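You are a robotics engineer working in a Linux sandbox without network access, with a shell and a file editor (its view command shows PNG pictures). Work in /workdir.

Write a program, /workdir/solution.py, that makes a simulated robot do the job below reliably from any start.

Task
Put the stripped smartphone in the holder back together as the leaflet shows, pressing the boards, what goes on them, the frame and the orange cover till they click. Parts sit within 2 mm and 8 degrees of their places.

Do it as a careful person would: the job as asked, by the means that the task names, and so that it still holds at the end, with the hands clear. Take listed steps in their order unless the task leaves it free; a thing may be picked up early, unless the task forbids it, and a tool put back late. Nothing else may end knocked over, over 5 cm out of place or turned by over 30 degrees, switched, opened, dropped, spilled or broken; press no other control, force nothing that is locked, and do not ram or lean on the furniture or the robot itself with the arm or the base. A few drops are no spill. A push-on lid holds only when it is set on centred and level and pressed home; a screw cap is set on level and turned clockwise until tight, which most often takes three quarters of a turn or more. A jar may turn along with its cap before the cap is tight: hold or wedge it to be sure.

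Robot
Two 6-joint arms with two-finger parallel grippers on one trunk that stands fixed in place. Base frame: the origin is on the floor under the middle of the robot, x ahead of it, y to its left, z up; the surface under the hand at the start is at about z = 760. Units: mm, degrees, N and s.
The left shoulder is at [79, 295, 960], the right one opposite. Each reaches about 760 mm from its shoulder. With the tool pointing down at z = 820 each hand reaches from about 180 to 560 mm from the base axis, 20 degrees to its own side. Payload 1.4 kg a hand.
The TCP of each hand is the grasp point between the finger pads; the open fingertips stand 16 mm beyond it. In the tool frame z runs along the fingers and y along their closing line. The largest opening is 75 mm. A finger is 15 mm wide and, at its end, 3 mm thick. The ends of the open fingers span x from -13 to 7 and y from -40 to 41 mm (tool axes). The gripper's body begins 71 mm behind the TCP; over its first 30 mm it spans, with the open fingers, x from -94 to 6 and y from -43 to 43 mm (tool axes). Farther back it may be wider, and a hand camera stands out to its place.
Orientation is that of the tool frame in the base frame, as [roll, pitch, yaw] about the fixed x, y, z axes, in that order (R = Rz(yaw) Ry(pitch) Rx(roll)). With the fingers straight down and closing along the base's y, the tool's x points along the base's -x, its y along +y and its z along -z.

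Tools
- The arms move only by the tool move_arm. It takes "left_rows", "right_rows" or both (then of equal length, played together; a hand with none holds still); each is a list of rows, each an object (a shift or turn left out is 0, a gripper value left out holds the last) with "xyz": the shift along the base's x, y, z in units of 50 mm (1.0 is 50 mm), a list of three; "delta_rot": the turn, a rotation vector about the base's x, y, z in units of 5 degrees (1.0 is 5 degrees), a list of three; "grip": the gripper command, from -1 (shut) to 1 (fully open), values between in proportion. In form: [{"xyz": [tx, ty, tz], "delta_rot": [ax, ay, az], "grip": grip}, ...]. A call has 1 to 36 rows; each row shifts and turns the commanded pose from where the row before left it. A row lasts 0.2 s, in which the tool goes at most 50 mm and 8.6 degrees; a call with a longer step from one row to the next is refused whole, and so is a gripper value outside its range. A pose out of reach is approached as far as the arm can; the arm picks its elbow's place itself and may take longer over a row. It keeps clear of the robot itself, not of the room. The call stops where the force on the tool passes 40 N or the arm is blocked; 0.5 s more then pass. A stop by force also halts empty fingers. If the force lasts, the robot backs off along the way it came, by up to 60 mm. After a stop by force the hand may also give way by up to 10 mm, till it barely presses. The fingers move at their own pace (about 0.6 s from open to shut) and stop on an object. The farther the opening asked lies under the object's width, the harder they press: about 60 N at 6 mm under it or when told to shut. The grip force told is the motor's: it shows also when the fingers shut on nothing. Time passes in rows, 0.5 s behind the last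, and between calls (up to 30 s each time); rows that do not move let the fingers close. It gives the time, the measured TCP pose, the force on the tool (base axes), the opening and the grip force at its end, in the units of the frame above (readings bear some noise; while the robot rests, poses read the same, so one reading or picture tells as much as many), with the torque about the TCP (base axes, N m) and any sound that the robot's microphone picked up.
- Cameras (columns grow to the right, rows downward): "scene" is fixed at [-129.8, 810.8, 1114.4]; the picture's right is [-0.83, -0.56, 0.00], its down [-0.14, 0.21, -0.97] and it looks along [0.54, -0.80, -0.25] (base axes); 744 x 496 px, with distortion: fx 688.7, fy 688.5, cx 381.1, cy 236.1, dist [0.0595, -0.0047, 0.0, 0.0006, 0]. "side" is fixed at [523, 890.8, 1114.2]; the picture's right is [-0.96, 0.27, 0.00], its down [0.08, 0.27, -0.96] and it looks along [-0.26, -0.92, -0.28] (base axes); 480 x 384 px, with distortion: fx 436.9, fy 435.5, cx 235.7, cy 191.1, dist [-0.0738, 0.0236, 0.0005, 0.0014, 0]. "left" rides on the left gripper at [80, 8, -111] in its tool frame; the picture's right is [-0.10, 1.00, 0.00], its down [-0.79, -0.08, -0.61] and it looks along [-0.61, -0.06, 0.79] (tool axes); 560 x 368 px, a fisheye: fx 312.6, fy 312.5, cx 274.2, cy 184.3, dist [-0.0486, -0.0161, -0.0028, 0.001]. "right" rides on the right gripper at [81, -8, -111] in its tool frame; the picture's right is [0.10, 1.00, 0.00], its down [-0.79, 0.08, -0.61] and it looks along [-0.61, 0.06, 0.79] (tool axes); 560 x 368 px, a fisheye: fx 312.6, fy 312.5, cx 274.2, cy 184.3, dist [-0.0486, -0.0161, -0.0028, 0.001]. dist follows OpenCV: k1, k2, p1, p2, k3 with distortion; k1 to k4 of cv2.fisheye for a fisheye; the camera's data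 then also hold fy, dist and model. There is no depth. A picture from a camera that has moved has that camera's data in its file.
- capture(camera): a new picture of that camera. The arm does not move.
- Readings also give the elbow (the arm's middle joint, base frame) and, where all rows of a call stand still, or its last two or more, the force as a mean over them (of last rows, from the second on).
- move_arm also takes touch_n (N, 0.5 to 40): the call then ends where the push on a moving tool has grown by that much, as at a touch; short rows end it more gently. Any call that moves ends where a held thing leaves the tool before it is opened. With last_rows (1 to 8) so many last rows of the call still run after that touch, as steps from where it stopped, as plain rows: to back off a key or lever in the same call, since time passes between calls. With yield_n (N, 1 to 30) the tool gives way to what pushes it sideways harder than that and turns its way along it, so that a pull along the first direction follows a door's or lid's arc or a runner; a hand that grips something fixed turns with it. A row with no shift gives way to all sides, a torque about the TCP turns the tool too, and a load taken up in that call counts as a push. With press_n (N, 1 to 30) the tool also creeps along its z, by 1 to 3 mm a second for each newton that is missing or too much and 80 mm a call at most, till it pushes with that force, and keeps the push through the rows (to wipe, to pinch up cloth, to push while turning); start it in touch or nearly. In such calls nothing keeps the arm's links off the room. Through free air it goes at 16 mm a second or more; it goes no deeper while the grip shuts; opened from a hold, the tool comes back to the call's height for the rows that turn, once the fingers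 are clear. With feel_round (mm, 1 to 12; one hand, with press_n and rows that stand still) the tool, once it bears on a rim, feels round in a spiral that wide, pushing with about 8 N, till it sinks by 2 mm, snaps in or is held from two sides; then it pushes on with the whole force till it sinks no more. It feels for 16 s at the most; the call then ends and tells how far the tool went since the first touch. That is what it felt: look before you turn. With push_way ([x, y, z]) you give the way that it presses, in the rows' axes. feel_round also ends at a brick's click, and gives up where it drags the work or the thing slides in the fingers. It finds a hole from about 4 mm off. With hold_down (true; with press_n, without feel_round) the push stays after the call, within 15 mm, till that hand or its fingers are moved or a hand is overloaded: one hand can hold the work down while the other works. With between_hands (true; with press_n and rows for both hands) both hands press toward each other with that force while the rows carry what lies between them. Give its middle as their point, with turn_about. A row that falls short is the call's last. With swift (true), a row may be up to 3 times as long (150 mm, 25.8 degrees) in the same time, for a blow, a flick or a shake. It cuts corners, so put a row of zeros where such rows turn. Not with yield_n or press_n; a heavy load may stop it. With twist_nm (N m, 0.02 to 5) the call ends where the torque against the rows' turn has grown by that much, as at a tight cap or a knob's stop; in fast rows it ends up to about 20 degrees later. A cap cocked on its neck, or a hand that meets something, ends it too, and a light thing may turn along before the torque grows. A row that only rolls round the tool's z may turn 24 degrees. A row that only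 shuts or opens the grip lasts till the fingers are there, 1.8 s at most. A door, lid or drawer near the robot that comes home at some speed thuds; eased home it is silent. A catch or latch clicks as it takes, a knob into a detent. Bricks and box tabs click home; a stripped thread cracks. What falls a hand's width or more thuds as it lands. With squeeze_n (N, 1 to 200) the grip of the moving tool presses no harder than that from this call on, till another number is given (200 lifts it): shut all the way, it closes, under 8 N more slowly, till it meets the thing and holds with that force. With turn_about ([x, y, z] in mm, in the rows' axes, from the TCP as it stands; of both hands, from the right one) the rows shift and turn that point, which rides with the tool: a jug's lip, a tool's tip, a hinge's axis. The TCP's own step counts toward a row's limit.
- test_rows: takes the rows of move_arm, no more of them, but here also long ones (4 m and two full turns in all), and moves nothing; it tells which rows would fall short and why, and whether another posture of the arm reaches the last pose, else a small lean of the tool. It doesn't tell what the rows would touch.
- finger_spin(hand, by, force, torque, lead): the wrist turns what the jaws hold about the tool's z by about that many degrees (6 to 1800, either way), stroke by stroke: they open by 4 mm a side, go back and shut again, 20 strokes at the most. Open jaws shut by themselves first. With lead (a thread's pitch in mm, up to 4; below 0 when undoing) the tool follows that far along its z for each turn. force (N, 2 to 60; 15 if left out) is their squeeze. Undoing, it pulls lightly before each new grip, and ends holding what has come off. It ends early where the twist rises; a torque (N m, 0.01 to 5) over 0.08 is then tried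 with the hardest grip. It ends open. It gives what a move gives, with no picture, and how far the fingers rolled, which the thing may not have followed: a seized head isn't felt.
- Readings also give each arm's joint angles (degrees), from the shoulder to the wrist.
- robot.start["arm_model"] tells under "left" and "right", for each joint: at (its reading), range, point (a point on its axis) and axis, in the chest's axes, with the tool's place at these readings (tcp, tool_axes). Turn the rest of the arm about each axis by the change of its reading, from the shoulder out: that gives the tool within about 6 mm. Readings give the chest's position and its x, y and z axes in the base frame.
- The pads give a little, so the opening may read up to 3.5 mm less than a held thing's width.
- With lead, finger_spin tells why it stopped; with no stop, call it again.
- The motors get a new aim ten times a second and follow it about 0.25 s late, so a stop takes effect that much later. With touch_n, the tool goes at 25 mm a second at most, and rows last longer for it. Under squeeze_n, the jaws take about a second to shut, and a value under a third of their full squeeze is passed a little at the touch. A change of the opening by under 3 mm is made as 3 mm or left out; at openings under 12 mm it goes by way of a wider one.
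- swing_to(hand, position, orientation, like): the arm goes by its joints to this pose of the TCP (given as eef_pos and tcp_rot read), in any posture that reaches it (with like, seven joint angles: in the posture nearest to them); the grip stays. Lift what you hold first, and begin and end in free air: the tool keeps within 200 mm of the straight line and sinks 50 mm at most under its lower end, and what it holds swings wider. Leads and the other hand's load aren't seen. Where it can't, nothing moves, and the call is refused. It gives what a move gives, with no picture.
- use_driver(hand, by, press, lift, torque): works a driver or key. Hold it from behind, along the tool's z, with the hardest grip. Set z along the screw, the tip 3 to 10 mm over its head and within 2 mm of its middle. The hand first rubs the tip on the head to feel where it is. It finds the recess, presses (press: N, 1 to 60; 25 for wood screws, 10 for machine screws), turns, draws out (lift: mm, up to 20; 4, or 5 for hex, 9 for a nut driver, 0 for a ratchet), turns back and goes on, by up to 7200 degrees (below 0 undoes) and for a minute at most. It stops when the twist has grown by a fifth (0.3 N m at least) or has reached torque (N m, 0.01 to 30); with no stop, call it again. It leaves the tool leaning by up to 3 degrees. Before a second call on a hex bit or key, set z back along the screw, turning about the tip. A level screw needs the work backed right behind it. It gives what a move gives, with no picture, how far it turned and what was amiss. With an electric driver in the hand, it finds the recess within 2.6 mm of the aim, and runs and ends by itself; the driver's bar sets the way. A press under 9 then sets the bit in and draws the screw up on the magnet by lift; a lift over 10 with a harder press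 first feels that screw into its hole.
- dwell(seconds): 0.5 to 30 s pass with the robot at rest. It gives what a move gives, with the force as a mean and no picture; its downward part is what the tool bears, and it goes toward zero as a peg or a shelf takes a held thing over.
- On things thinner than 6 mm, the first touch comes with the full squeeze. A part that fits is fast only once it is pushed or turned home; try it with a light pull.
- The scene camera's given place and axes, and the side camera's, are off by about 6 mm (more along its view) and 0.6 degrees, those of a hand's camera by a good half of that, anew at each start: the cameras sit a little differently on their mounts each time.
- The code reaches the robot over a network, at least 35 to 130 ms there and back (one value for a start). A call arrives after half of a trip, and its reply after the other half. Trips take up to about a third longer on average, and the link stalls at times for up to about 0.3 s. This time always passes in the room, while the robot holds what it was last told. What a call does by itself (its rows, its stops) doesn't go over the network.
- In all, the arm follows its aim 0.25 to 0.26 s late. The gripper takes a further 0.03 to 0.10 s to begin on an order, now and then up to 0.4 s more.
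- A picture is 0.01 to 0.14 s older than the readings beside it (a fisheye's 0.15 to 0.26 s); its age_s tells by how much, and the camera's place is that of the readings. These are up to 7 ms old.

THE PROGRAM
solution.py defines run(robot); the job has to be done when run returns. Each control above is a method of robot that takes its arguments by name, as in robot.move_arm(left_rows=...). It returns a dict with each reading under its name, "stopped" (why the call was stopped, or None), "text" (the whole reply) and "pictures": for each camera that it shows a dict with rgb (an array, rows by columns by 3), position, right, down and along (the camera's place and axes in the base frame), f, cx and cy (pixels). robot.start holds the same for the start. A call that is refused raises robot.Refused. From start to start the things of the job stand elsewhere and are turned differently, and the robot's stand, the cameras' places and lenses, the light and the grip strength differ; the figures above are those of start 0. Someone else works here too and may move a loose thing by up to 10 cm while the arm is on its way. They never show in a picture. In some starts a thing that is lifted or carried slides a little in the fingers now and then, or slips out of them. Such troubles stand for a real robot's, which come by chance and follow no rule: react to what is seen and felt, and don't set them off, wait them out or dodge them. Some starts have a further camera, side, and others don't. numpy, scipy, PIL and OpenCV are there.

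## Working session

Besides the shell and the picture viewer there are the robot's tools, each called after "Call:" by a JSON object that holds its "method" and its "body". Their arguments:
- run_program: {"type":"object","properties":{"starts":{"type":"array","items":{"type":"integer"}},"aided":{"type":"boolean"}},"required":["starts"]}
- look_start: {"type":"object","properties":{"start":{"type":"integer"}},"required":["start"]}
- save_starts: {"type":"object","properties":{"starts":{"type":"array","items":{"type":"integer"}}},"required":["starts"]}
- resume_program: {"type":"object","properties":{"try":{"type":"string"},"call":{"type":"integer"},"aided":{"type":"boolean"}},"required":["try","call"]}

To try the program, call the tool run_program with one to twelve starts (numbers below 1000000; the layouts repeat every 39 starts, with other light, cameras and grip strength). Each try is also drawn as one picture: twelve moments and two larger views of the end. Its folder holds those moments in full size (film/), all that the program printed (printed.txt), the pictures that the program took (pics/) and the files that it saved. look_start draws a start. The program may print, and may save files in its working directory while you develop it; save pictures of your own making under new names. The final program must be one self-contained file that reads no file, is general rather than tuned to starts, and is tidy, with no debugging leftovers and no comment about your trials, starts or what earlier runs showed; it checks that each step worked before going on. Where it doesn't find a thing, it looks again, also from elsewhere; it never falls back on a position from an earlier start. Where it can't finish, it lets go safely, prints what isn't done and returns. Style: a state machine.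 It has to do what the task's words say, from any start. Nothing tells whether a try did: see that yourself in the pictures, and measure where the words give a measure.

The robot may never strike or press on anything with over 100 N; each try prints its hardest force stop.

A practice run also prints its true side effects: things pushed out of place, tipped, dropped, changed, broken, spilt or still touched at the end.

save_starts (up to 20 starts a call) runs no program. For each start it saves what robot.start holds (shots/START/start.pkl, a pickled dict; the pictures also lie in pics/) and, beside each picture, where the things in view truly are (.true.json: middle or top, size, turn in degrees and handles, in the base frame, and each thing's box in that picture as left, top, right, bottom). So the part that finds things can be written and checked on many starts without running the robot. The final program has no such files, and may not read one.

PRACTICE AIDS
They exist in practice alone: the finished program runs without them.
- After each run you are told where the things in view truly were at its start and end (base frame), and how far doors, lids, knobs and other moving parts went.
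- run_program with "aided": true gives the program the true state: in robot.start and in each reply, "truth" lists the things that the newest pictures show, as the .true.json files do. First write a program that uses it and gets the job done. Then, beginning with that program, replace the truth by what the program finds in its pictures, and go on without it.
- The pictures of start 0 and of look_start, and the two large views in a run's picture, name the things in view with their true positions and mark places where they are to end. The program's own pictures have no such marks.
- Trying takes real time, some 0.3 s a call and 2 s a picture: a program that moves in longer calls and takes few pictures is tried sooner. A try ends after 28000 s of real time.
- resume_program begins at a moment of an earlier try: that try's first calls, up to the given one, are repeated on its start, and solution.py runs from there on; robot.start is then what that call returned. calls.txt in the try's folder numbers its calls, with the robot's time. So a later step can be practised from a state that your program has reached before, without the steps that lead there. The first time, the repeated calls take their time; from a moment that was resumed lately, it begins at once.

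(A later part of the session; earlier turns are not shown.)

```bash
cd /workdir; for s in 32 28; do echo == $s; cat runs/020_start$s/log.txt; done
```

```text
== 32
mount 656.2117859025066 0.8522230985746838 [ 0.59  0.26  1.27  0.   -0.   -0.  ]
mount 650.364311738399 0.8446289762836351 [ 2.18  0.92 -0.11  0.01  0.   -0.01]
selfie camera right bearing 90 lean 0 t 42.6 ways [array([-1.,  1.]), array([-1., -1.]), array([ 1., -1.])]
  seen z 0.00527479629234152
  touch 0.51 0.15 [-2.1 -0.2  5.5] [ 3.71 47.37 84.42 50.57 92.52 39.18]
  at grasp True 2 [ 0.32  0.04 -0.45  0.09 -0.15  0.37]
  shut 7.9 [ 0.96 -0.77 -0.8   0.29  0.05  0.38]
  held 0.81 [-0.06  0.09  0.   -0.98 -0.39  0.57] vs plan [-0.06  0.36 -0.45 -0.98 -0.39  0.57]
  q [ 45.9   56.09  58.09  67.03  91.54 -45.37] t 72.7
  way [-1.  1.] 3 hover [ 2.19 -1.4   4.39] landed [ 1.77 -1.65  0.43] [-2.1 -4.1  0.9]
     drag 0 [-1.33 -2.19  0.81] [-3.38 -1.65  0.37] [1.4 1.2 1.1]
     drag 1 [-1.86 -0.42  0.04] [-1.8   2.92 -0.14] [-2.4 -4.7  0. ]
     seen [-0.58  0.97  1.49 -7.35 -7.29  0.05] [-0.51  0.89  0.33]
     level [-0.74  0.36 -0.87] [-0.62  1.04 -0.5   0.1  -0.79 -0.04] [4.5 3.  5.3] None
     6N [ 0.98 -1.15 -0.58] None
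  way [-1. -1.] 1 hover [2.   1.75 4.54] landed [1.37 1.74 0.08] [-1.6 -1.1  2.3]
     drag 1 [1.78 0.54 0.34] [ 1.54 -0.85  0.2 ] [ 1.51 -1.6   0.09] [ 1.4  -2.03  0.08] [0.9 3.7 1.8]
     drag 0 [0.59 0.21 0.02] [-0.5   0.02  0.22] [-3.75  0.26 -1.15] [1.3 0.5 1.7]
     seen [-0.93  0.44  0.81  7.93 -6.89 -0.1 ] [-0.87  0.53 -0.36]
     level [-0.93 -1.13 -0.38] [-1.09  0.22 -0.21  1.26 -0.5  -0.08] [-1.3 -2.   0.9] None
     6N [ 0.37  2.16 -0.78] None
  way [ 1. -1.] 10 hover [-2.72  1.94  3.82] landed [-1.73  3.23  0.44] [-1.1 -1.5  1.2]
     drag 0 [1.84 3.79 0.64] [2.89 3.38 0.65] [-1.4  0.  -0.3]
     drag 1 [ 1.97 -0.86  0.7 ] [ 1.97 -1.46  0.21] [ 1.6  -2.13  0.36] [ 1.5  -2.66  0.14] [-3.1  1.7 -0.3]
     seen [0.67 0.44 1.65 7.63 7.46 0.04] [0.6  0.52 0.45]
     level [ 1.65  2.47 -0.41] [ 0.77  0.51 -0.32  0.8   0.28  0.02] [0.6 2.7 1.7] None
     6N [-1.91  2.7  -0.8 ] None
  final 1.98 0.85 [ 0.84  0.35 -0.12  0.2  -1.49  1.02] t 152.8
earpiece right bearing 0 lean 0 t 152.8 ways [array([-1., -1.]), array([ 1., -1.]), array([-1.,  1.])]
  seen z -0.015490809860241945
  touch 1.21 1.09 [-1.4 -0.2  5.4] [  8.27  29.05 117.15  36.41  92.54  17.3 ]
  at grasp True 2 [-0.8   0.16  0.04  0.08  0.39 -0.17]
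  shut 5.9 [-0.61  0.54  0.05  0.17  0.39 -0.28]
  held 0.28 [-0.67  0.   -0.03 -0.09 -0.43  0.26] vs plan [-1.35  0.    0.01 -0.09 -0.43  0.26]
  q [37.79 61.3  47.75 72.03 91.75 36.62] t 177.9
  way [-1. -1.] 3 hover [2.35 2.05 3.93] landed [ 2.39  1.36 -0.1 ] [-2.7 -1.7  1.1]
     drag 0 [-2.86  0.82  0.53] [-0.3 -0.4  0. ]
     drag 1 [-2.95 -0.45  0.1 ] [-2.5  -2.51 -0.29] [-0.5  0.7  0.2]
     seen [-2.46 -0.31  1.3   7.62 -4.06  0.16] [-2.42 -0.26  0.34]
     level [-4.39 -1.34 -0.35] [-2.59 -0.35  0.03  0.97 -0.55  0.31] [1.3 0.8 2.1] None
     6N [-1.3   1.8  -0.21] None
  way [ 1. -1.] 2 hover [-2.68  1.27  3.66] landed [-1.43  1.76  1.5 ] [1.4 1.  3.4]
     drag 1 [-1.62  0.22  1.01] [-2.36 -1.91  0.81] [-2.47 -2.44  0.81] [-2.58 -3.16  1.08] [-0.6  1.9  1.7]
     drag 0 [-0.33 -0.97  1.1 ] [ 0.8  -1.37  1.27] [ 5.05 -1.36  1.07] [2.4 3.2 2.4]
     seen [ 3.59 -0.75  2.16  8.14  3.77 -0.07] [ 3.55 -0.69  1.21]
     level [ 3.53 -3.03  1.41] [ 4.2  -2.93  1.45 -0.38 -0.2   0.47] [2.6 2.9 2.7] None
     6N [ 1.84 -0.6   0.93] None
  way [-1.  1.] 9 hover [ 1.86 -2.32  3.3 ] landed [ 3.4  -1.71  0.83] [-0.7 -0.5 -0.9]
     drag 0 [-1.99 -3.38  0.91] [-3.68 -3.21  0.91] [4.2 3.4 1.6]
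     drag 1 [-2.32  0.75  0.24] [ 0.6  10.84  3.75] [ 0.  -0.5  0.1]
     seen [ 0.65 10.2   4.78 -5.65 -4.94 -0.09] [ 0.7  10.16  3.83]
     level [-4.18 10.13 -0.73] [-5.38 12.39 -0.75 -0.23  0.41  0.2 ] [0.4 1.  2.1] None
     6N [-4.12 11.71 -1.3 ] None
  final 0.55 0.34 [-1.95  0.46  0.23  0.11  0.08 -0.76] t 257.5
charging board right bearing 0 lean 0 t 257.5 ways [array([1., 1.]), array([ 1., -1.]), array([-1.,  1.]), array([-1., -1.])]
  seen z 6.029334537120517
  at grasp False 10 [-1.4   0.17 -0.81 -0.25  0.08  0.17]
  shut 5.9 [-0.9  -0.13 -0.78 -0.18  0.22  0.18]
  held 0.81 [-0.28  0.17 -0.07  0.09 -0.83 -0.22] vs plan [-1.68  0.17 -0.92  0.09 -0.83 -0.22]
  q [25.42 46.02 79.84 57.7  91.87 23.55] t 286.7
  way [1. 1.] 1 hover [-2.33 -2.82  4.56] landed [-1.08 -1.85 -0.57] [0.6 0.1 1.3]
     drag 0 [ 2.75  0.01 -0.3 ] [-2.7 -0.4  0.4]
     drag 1 [ 2.83  1.31 -0.43] [ 2.78  2.19 -0.24] [ 2.31  2.95 -0.11] [ 1.7 -1.5  0.5]
     seen [ 1.59  0.73  0.42 -2.28  1.14  0.06] [ 1.57  0.73 -0.32]
     level [ 2.65 -0.89 -0.53] [ 1.88  0.8  -0.1  -0.71 -0.39  0.41] [1.3 1.4 3.2] None
     6N [ 1.22 -0.86 -0.25] None
  way [ 1. -1.] 1 hover [-2.21  2.5   4.26] landed [0.01 2.7  1.21] [0.7 0.1 0.6]
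     drag 1 [ 0.24 -0.65  0.07] [-0.23 -1.5  -0.21] [-0.14 -2.25 -0.33] [-0.14 -2.7  -0.34] [-3.   1.4  0.1]
     drag 0 [ 2.4  -0.6   0.59] [ 3.37 -0.71  1.02] [-6.7 -2.9  0.5]
     seen [ 1.73  0.41  1.9   2.48  1.39 -0.09] [1.7  0.4  1.06]
     level [ 1.09  0.77 -0.71] [ 1.71  0.09  0.04  0.82  0.69 -0.18] [0.  0.6 3.8] None
     6N [ 0.48  1.31 -0.18] None
  way [-1.  1.] 0 hover [ 2.8  -2.86  3.35] landed [ 3.9  -2.53 -0.5 ] [0.7 0.  1.7]
     drag 0 [ 2.74 -2.92 -0.58] [-1.35 -2.8  -0.39] [-1.91 -2.61 -0.27] [-2.25 -2.62 -0.26] [ 1.8 -1.3  0.3]
     drag 1 [-0.25 -1.25 -0.18] [ 0.37  2.05 -0.13] [0.57 2.78 0.29] [-0.4 -1.8  0.2]
     seen [ 0.65  0.92  0.55 -2.55 -1.88 -0.35] [ 0.74  0.99 -0.43]
     level [ 0.49 -0.83 -0.7 ] [ 0.33  0.91  0.01 -0.55 -0.43  0.2 ] [-1.2 -0.8  2.5] None
     6N [ 1.8  -1.09 -0.35] None
  press 9 [0.5 0.2 7.5] None [ 1.82 -1.29 -0.84]
  press 13 [-3.6 -0.5 11.2] None [ 1.8  -1.49 -1.44]
  press 17 [-2.6  0.9 16. ] snap [ 1.83 -1.5  -2.73]
  final 1.81 0.75 [ 0.35  0.65 -0.49  1.98 -0.06  1.02] t 357.4
loudspeaker right bearing 0 lean 0 t 357.4 ways [array([1., 1.]), array([ 1., -1.]), array([-1.,  1.]), array([-1., -1.])]
  seen z 0.009460865088926223
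  touch 1.1 0.25 [ 0.1 -0.5  5.8] [47.2  50.25 78.12 53.67 91.86 37.96]
  at grasp True 2 [ 1.03 -0.62  0.19  0.11 -0.04 -0.22]
  shut 17.2 [ 0.78 -0.47  0.86 -0.02 -0.14 -0.15]
  held 0.7 [ 0.18  0.1  -0.03 -0.14  1.45 -0.17] vs plan [ 1.2   0.1   0.15 -0.14  1.45 -0.17]
  q [26.87 42.09 83.59 55.99 91.65 25.8 ] t 383.2
  way [1. 1.] 1 hover [-1.9  -2.52  4.55] landed [-0.77 -2.66 -0.15] [-2.9 -0.5  1.6]
     drag 0 [ 1.93 -2.32 -0.44] [ 3.05 -2.84 -0.37] [-1.8  0.   1.9]
     drag 1 [ 1.74 -0.63 -0.37] [ 1.74  2.34 -0.17] [1.65 3.4  0.1 ] [ 0.7 -1.3  0.8]
     seen [ 1.47  0.56  0.96 -2.71  5.03  0.03] [1.42 0.54 0.02]
     level [ 2.59 -0.78  0.13] [ 2.09  0.8   0.33 -0.17 -0.18  0.11] [2.6 0.7 5.5] None
     6N [ 1.61 -0.95  0.06] None
  way [ 1. -1.] 1 hover [-1.71  1.59  4.07] landed [-0.11  1.53 -0.07] [2.2 0.6 1.8]
     drag 1 [-0.41 -0.15 -0.19] [-0.12 -1.41 -0.19] [-0.04 -2.15  0.1 ] [-0.02 -2.7  -0.19] [2.2 3.8 0.1]
     drag 0 [ 2.02 -0.37  0.01] [ 3.02 -0.49 -0.31] [ 2.2  1.9 -0.2]
     seen [ 1.54  0.19  1.14  3.48  5.42 -0.4 ] [1.43 0.18 0.04]
     level [ 1.92 -0.26  0.14] [ 2.05 -0.35  0.47  0.47  0.05  0.03] [2.3 1.3 4.7] None
     6N [0.17 1.74 0.44] None
  way [-1.  1.] 6 hover [ 2.04 -2.97  4.53] landed [ 1.46 -2.12  0.66] [ 0.2 -1.   1.8]
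     drag 0 [-3.46 -0.61  0.52] [-0.1 -0.4  2.5]
     drag 1 [-4.16  3.72  0.34] [-0.2 -0.3  1. ]
     seen [-3.8   2.67  1.23 -3.05 -4.85  0.48] [-3.83  2.59  0.24]
     level [-5.43  3.99  0.25] [-5.64  5.37  0.36  0.06 -0.24 -0.  ] [-2.7 -1.3  2.7] None
     6N [-4.48  4.06 -0.05] None
  press 9 [-2.1  0.1  8.5] None [-4.5   3.84 -0.47]
  press 13 [-1.4  0.5 11.7] None [-4.68  3.76 -0.56]
  press 17 [-2.9 -0.4 16.4] None [-4.7   3.52 -1.08]
  press 22 [-2.7 -0.5 20.6] None [-4.54  3.49 -1.51]
  press 28 [-2.3 -0.4 26. ] None [-4.94  3.48 -2.23]
  final 2.32 0.52 [-4.41  2.66  0.07 -0.02 -1.8   0.09] t 458.3
== 28
mount 671.8091246417878 0.8724793826516725 [-2.38  0.66 -8.12  0.    0.   -0.  ]
mount 639.8319383181447 0.8309505692443437 [-0.6  -2.47  0.12 -0.   -0.01  0.  ]
headphone module left bearing 0 lean -15 t 42.4 ways [array([-1.,  1.]), array([-1., -1.])]
  seen z 0.005841447750126528
  touch 0.64 -0.19 [ 1.8 -0.1  6.1] [  7.86  21.66 134.91  38.1   90.33  -1.22]
  at grasp True 3 [ 0.85  0.46 -0.03 -0.35  0.26  0.17]
  shut 12.2 [ 0.95  0.25 -0.11 -0.35  0.28  0.15]
  held 0.5 [-0.03 -0.03 -0.02 -0.14 -0.81  1.22] vs plan [ 0.87 -0.03 -0.26 -0.14 -0.81  1.22]
  q [18.74 58.92 56.15 78.46 85.1  17.51] t 68.8
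  way [-1.  1.] 5 hover [ 2.5  -2.34  5.  ] landed [ 5.11 -3.41  0.54] [-1.1  0.   2.7]
     drag 0 [-0.7  -2.21  0.79] [-1.43 -2.3   0.78] [-2.6  -3.2   0.67] [-0.3  1.8  2.1]
     drag 1 [-1.04 -0.74  0.32] [-0.82  2.9   0.18] [-3.   0.8  2.4]
     seen [-0.51  0.81  1.75 -4.72 -7.59 -0.38] [-0.4   0.79  0.7 ]
     level [0.05 3.75 6.44] [ 1.15  5.66  7.15 -0.02 -1.45  0.3 ] [-1.5  1.4  2.4] None
     6N [9.13 1.45 2.35] None
  way [-1. -1.] 1 hover [2.38 2.27 3.75] landed [5.14 1.65 0.82] [-0.6  0.   1.6]
     drag 1 [ 4.95 -0.82  0.95] [ 8.23 -5.95  1.39] [-3.6  2.7  0. ]
     drag 0 [ 1.79 -2.98  2.12] [-5.75 -1.48  1.59] [1.2 0.2 0.3]
     seen [-5.38 -0.86  2.77  4.85 -6.43 -0.05] [-5.33 -0.82  1.79]
     level [-6.67 -2.16  1.55] [-7.17 -2.9   2.11  0.3  -0.52 -0.39] [-4.7  2.   4.3] None
     6N [-4.48 -1.17  1.17] None
  way [-1.  1.] 1 hover [ 1.19 -2.28  5.11] landed [ 4.77 -3.17  1.26] [-0.4 -0.9  1.6]
     drag 0 [-1.99 -1.51  2.69] [-5.8  -1.12  1.56] [ 4.  -1.3  1.3]
     drag 1 [-5.41  0.51  1.81] [-4.69  2.53  1.55] [-0.5 -0.3  1.1]
     seen [-4.76  1.6   2.99 -4.65 -6.47  0.04] [-4.71  1.55  2.03]
     level [-5.61  3.1   2.55] [-4.67  4.8   2.28 -0.18 -0.33  0.29] [ 1.5 -1.4  2.3] None
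     6N [-2.95  3.26  0.97] None
  final 1.69 0.63 [-4.35 -0.1  -0.36  0.57 -0.92 -0.63] t 136.4
vibration motor left bearing -90 lean 0 t 136.4 ways [array([-1.,  1.]), array([-1., -1.]), array([1., 1.])]
  seen z 0.001174421799592598
  touch 0.82 0.63 [0.4 0.1 4.4] [ 11.99  17.   136.06  27.53  90.05 -24.22]
  at grasp True 2 [-0.14 -0.28  0.08  0.02  0.02  0.11]
  shut 0.0 [-0.21 -0.37  0.09 -0.01  0.01  0.19]
  held 0.05 [ 0.14 -0.09  0.    0.03  0.06 -0.  ] vs plan [ 0.14  0.04  0.08  0.03  0.06 -0.  ]
  q [ 40.31  54.34  61.11  64.11  89.81 -49.81] t 168.0
  way [-1.  1.] 7 hover [ 2.29 -1.7   4.03] landed [ 1.59 -2.29 -1.34] [-1.1  0.9  0.9]
     drag 0 [ 0.05 -2.61 -1.24] [-1.57 -2.86 -1.64] [-3.79 -2.7  -1.63] [ 3.4 -1.7  0.3]
     drag 1 [-1.18  0.03 -1.59] [-1.48  1.22 -1.37] [-0.39  3.21 -1.73] [ 1.2 -2.7  0.9]
     seen [-0.07 -0.17 -0.19 -7.03 -7.15  0.  ] [ 0.01 -0.25 -1.4 ]
     level [-2.92 -1.7  -1.08] [-0.76 -0.39 -0.23 -1.59 -0.48  0.21] [-4.9  3.8  0.5] None
     6N [ 0.35 -2.75 -0.36] None
  way [-1. -1.] 4 hover [1.6  1.71 3.36] landed [1.81 1.34 0.39] [-1.2  1.2  0.1]
     drag 1 [ 2.79 -3.61  0.49] [-1.9  2.8 -0.7]
     drag 0 [-2.37 -2.85 -0.52] [-8.46 -3.55 -0.14] [0.2 1.1 0.5]
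     seen [-7.57 -2.97  1.33  6.65 -5.79 -0.18] [-7.54 -2.89  0.27]
     level [-9.03 -4.74 -1.1 ] [-10.14  -5.73  -0.65   0.14  -0.34  -0.27] [-0.2 -0.5  2.9] None
     6N [-8.58 -4.28 -0.63] None
  way [1. 1.] 2 hover [-1.99 -2.54  3.54] landed [-3.   -2.16 -0.99] [-5.2  2.8  0.4]
     drag 0 [ 3.31 -4.16 -1.08] [ 0.2 -0.1  0.7]
     drag 1 [ 3.14  0.1  -1.13] [ 1.22  2.15 -1.74] [ 1.59  2.4  -1.25] [ 1.38  3.25 -1.82] [ 1.5 -4.2  1.4]
     seen [ 0.59 -0.29 -0.49 -7.25  7.09  0.13] [ 0.5  -0.36 -1.72]
     level [ 1.89 -2.22 -0.7 ] [ 1.16 -0.04 -0.14 -0.69 -0.14  0.16] [ 1.1 -3.1  3.5] None
     6N [-1.13 -2.51 -0.67] None
  final 0.51 0.26 [ 3.41 -3.8   0.21  2.29  1.47  0.01] t 244.6
battery left bearing 90 lean -15 t 244.6 ways [array([1., 1.]), array([ 1., -1.]), array([-1.,  1.]), array([-1., -1.])]
  seen z 0.2767303041536513
  touch 1.75 0.74 [ 1.5 -1.7  6.4] [53.81 50.18 82.39 61.29 85.89 13.09]
  at grasp True 4 [ 0.05 -0.67 -0.42  0.1  -0.24  0.04]
  shut 47.4 [ 0.05 -0.67 -0.42  0.04 -0.24  0.05]
  held 0.86 [-0.01 -0.3   0.08 -0.71  0.47  0.24] vs plan [-0.01 -0.44 -0.34 -0.71  0.47  0.24]
  q [ 22.23  32.97 104.54  37.69  75.96 112.79] t 274.4
  way [1. 1.] 2 hover [-2.86 -1.75  3.85] landed [-3.82 -1.03  0.18] [-2.4 -0.4  1. ]
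     drag 0 [ 0.59 -0.63  1.31] [11.4  -2.93  3.6 ] [-0.3  0.  -0.1]
     drag 1 [6.43 0.78 1.56] [6.94 1.61 1.34] [6.67 2.41 1.17] [7.02 5.39 0.98] [ 2.9 -1.3  2. ]
     seen [ 7.85  3.52  1.95 -0.68 -0.04  1.24] [7.28 4.03 1.66]
     level [6.87 1.52 2.07] [ 7.99  4.09  2.06 -0.35 -0.13  0.37] [0.5 0.4 2.3] None
     6N [5.94 3.91 1.44] None
  way [ 1. -1.] 3 hover [-2.74  1.98  4.21] landed [-3.61  3.12  0.63] [1.8 0.  0.9]
     drag 1 [-2.77  0.85  1.2 ] [-2.53 -3.89  2.98] [-1.1  0.3  1.1]
     drag 0 [ 3.89 -1.62  2.73] [-2.2  0.5  1.5]
     seen [ 2.82 -3.26  3.46  0.75 -0.1  -0.01] [ 2.82 -3.26  3.16]
     level [ 2.74 -2.36  2.21] [ 2.61 -3.05  2.59  0.51  0.    0.06] [-1.6 -0.1  2.1] None
     6N [ 1.19 -1.75  1.48] None
  way [-1.  1.] 3 hover [ 1.51 -1.56  3.48] landed [ 1.8  -0.61  0.56] [ 0.  -0.7  0.8]
     drag 0 [ 0.88 -0.7   0.51] [-0.47 -1.37  0.39] [-3.59 -1.81  0.04] [ 2.7 -0.6 -0.6]
     drag 1 [-1.21  0.06 -0.62] [-1.15  1.24 -0.66] [-1.15  1.81 -0.87] [-1.5   2.57 -1.05] [-1.  -3.2  0.3]
     seen [-0.53  0.68  0.28 -0.52 -0.58 -0.02] [-0.52  0.68 -0.2 ]
     level [-1.16 -0.57 -0.21] [-0.58  0.63 -0.07 -0.4  -0.06  0.02] [ 0.7 -0.3  2.3] None
     6N [ 0.54  0.15 -0.27] None
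  final 2.91 0.81 [ 0.57  0.26  0.69 -1.41 -0.02 -0.04] t 342.2
mid frame left bearing 90 lean 0 t 342.2 ways [array([1., 1.]), array([ 1., -1.]), array([-1.,  1.]), array([-1., -1.])]
  seen z 0.24848802263666503
  touch 1.52 1.1 [-1.3  1.1  5.1] [-27.98  25.13 123.23  32.69  90.84  91.71]
  at grasp True 1 [ 0.63 -0.69  0.42  0.24  0.04  0.43]
  shut 54.8 [ 0.83 -0.45  0.33  0.15  0.05  0.34]
  held 0.83 [ 0.02  1.01 -0.15 -0.18 -0.29 -0.13] vs plan [ 0.02  1.65  0.27 -0.18 -0.29 -0.13]
  q [ 25.04  33.8   98.19  48.41  89.45 115.25] t 367.8
  way [1. 1.] 2 hover [-1.58 -2.35  4.66] landed [-2.09 -2.32  1.64] [ 0.8 -0.8  2. ]
     drag 0 [ 2.26 -3.25  2.38] [ 5.12 -2.53  2.81] [-1.4 -0.5  1.3]
     drag 1 [ 4.77 -1.09  1.62] [4.49 0.65 1.64] [3.66 2.12 1.69] [2.97 4.6  1.55] [ 0.1 -1.9  0.7]
     seen [ 2.76  0.84  1.95 -0.1   0.46  0.43] [2.24 1.05 1.61]
     level [ 2.79 -2.28  1.38] [ 2.68 -0.16  1.98 -0.29  0.3   0.1 ] [1.8 0.3 4. ] None
     6N [ 0.55 -0.26  1.98] None
  way [ 1. -1.] 3 hover [-2.11  2.43  4.18] landed [-3.32  2.67  0.33] [-2.4  1.5  2.2]
     drag 1 [-0.4  -0.57  2.1 ] [-0.98 -1.68  1.66] [-1.23 -2.14  1.87] [-1.33 -2.37  2.11] [-0.8  3.7  0.1]
     drag 0 [1.39 0.71 0.97] [2.33 0.87 1.03] [4.02 2.13 1.05] [-3.4  1.4  0.9]
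     seen [ 0.82 -0.24  1.88  0.36  0.33  0.54] [1.46 0.03 1.29]
     level [-0.03  0.19  0.33] [ 0.73 -0.21  1.52  0.44  0.23  0.07] [ 0.1 -0.1  2.6] None
     6N [-0.26 -0.56  1.  ] None
  way [-1.  1.] 10 hover [ 2.53 -2.61  2.9 ] landed [ 1.94 -2.56  1.55] [-2.3  1.   2.2]
     drag 0 [ 1.22 -2.91  1.59] [-2.85 -2.13  1.69] [-0.4  0.7  1.3]
     drag 1 [-1.3  -0.69  1.24] [-1.38  0.6   0.97] [-2.26  1.56  1.17] [-2.19  2.31  1.12] [-0.2 -0.9  3.6]
     seen [-0.51  0.1   1.27 -0.15 -0.11  0.39] [-0.97 -0.1   1.04]
     level [-1.09 -2.73  0.82] [-0.47  0.06  1.2  -0.19 -0.06  0.37] [-1.  -0.1  4.2] None
     6N [ 0.21 -0.53  1.  ] None
  press 9 [ 0.7 -1.4  9.4] None [ 0.21 -0.03  0.5 ]
  press 13 [ 0.1 -0.8 12.9] None [ 0.38  0.91 -0.1 ]
  press 17 [-0.8 -0.7 17.2] None [-0.15  1.04 -0.79]
  press 22 [-0.3  0.9 20.4] snap [-0.93  0.47 -2.5 ]
  final 2.92 0.22 [-2.78  1.51 -0.26  0.42 -1.06 -7.71] t 450.3
```

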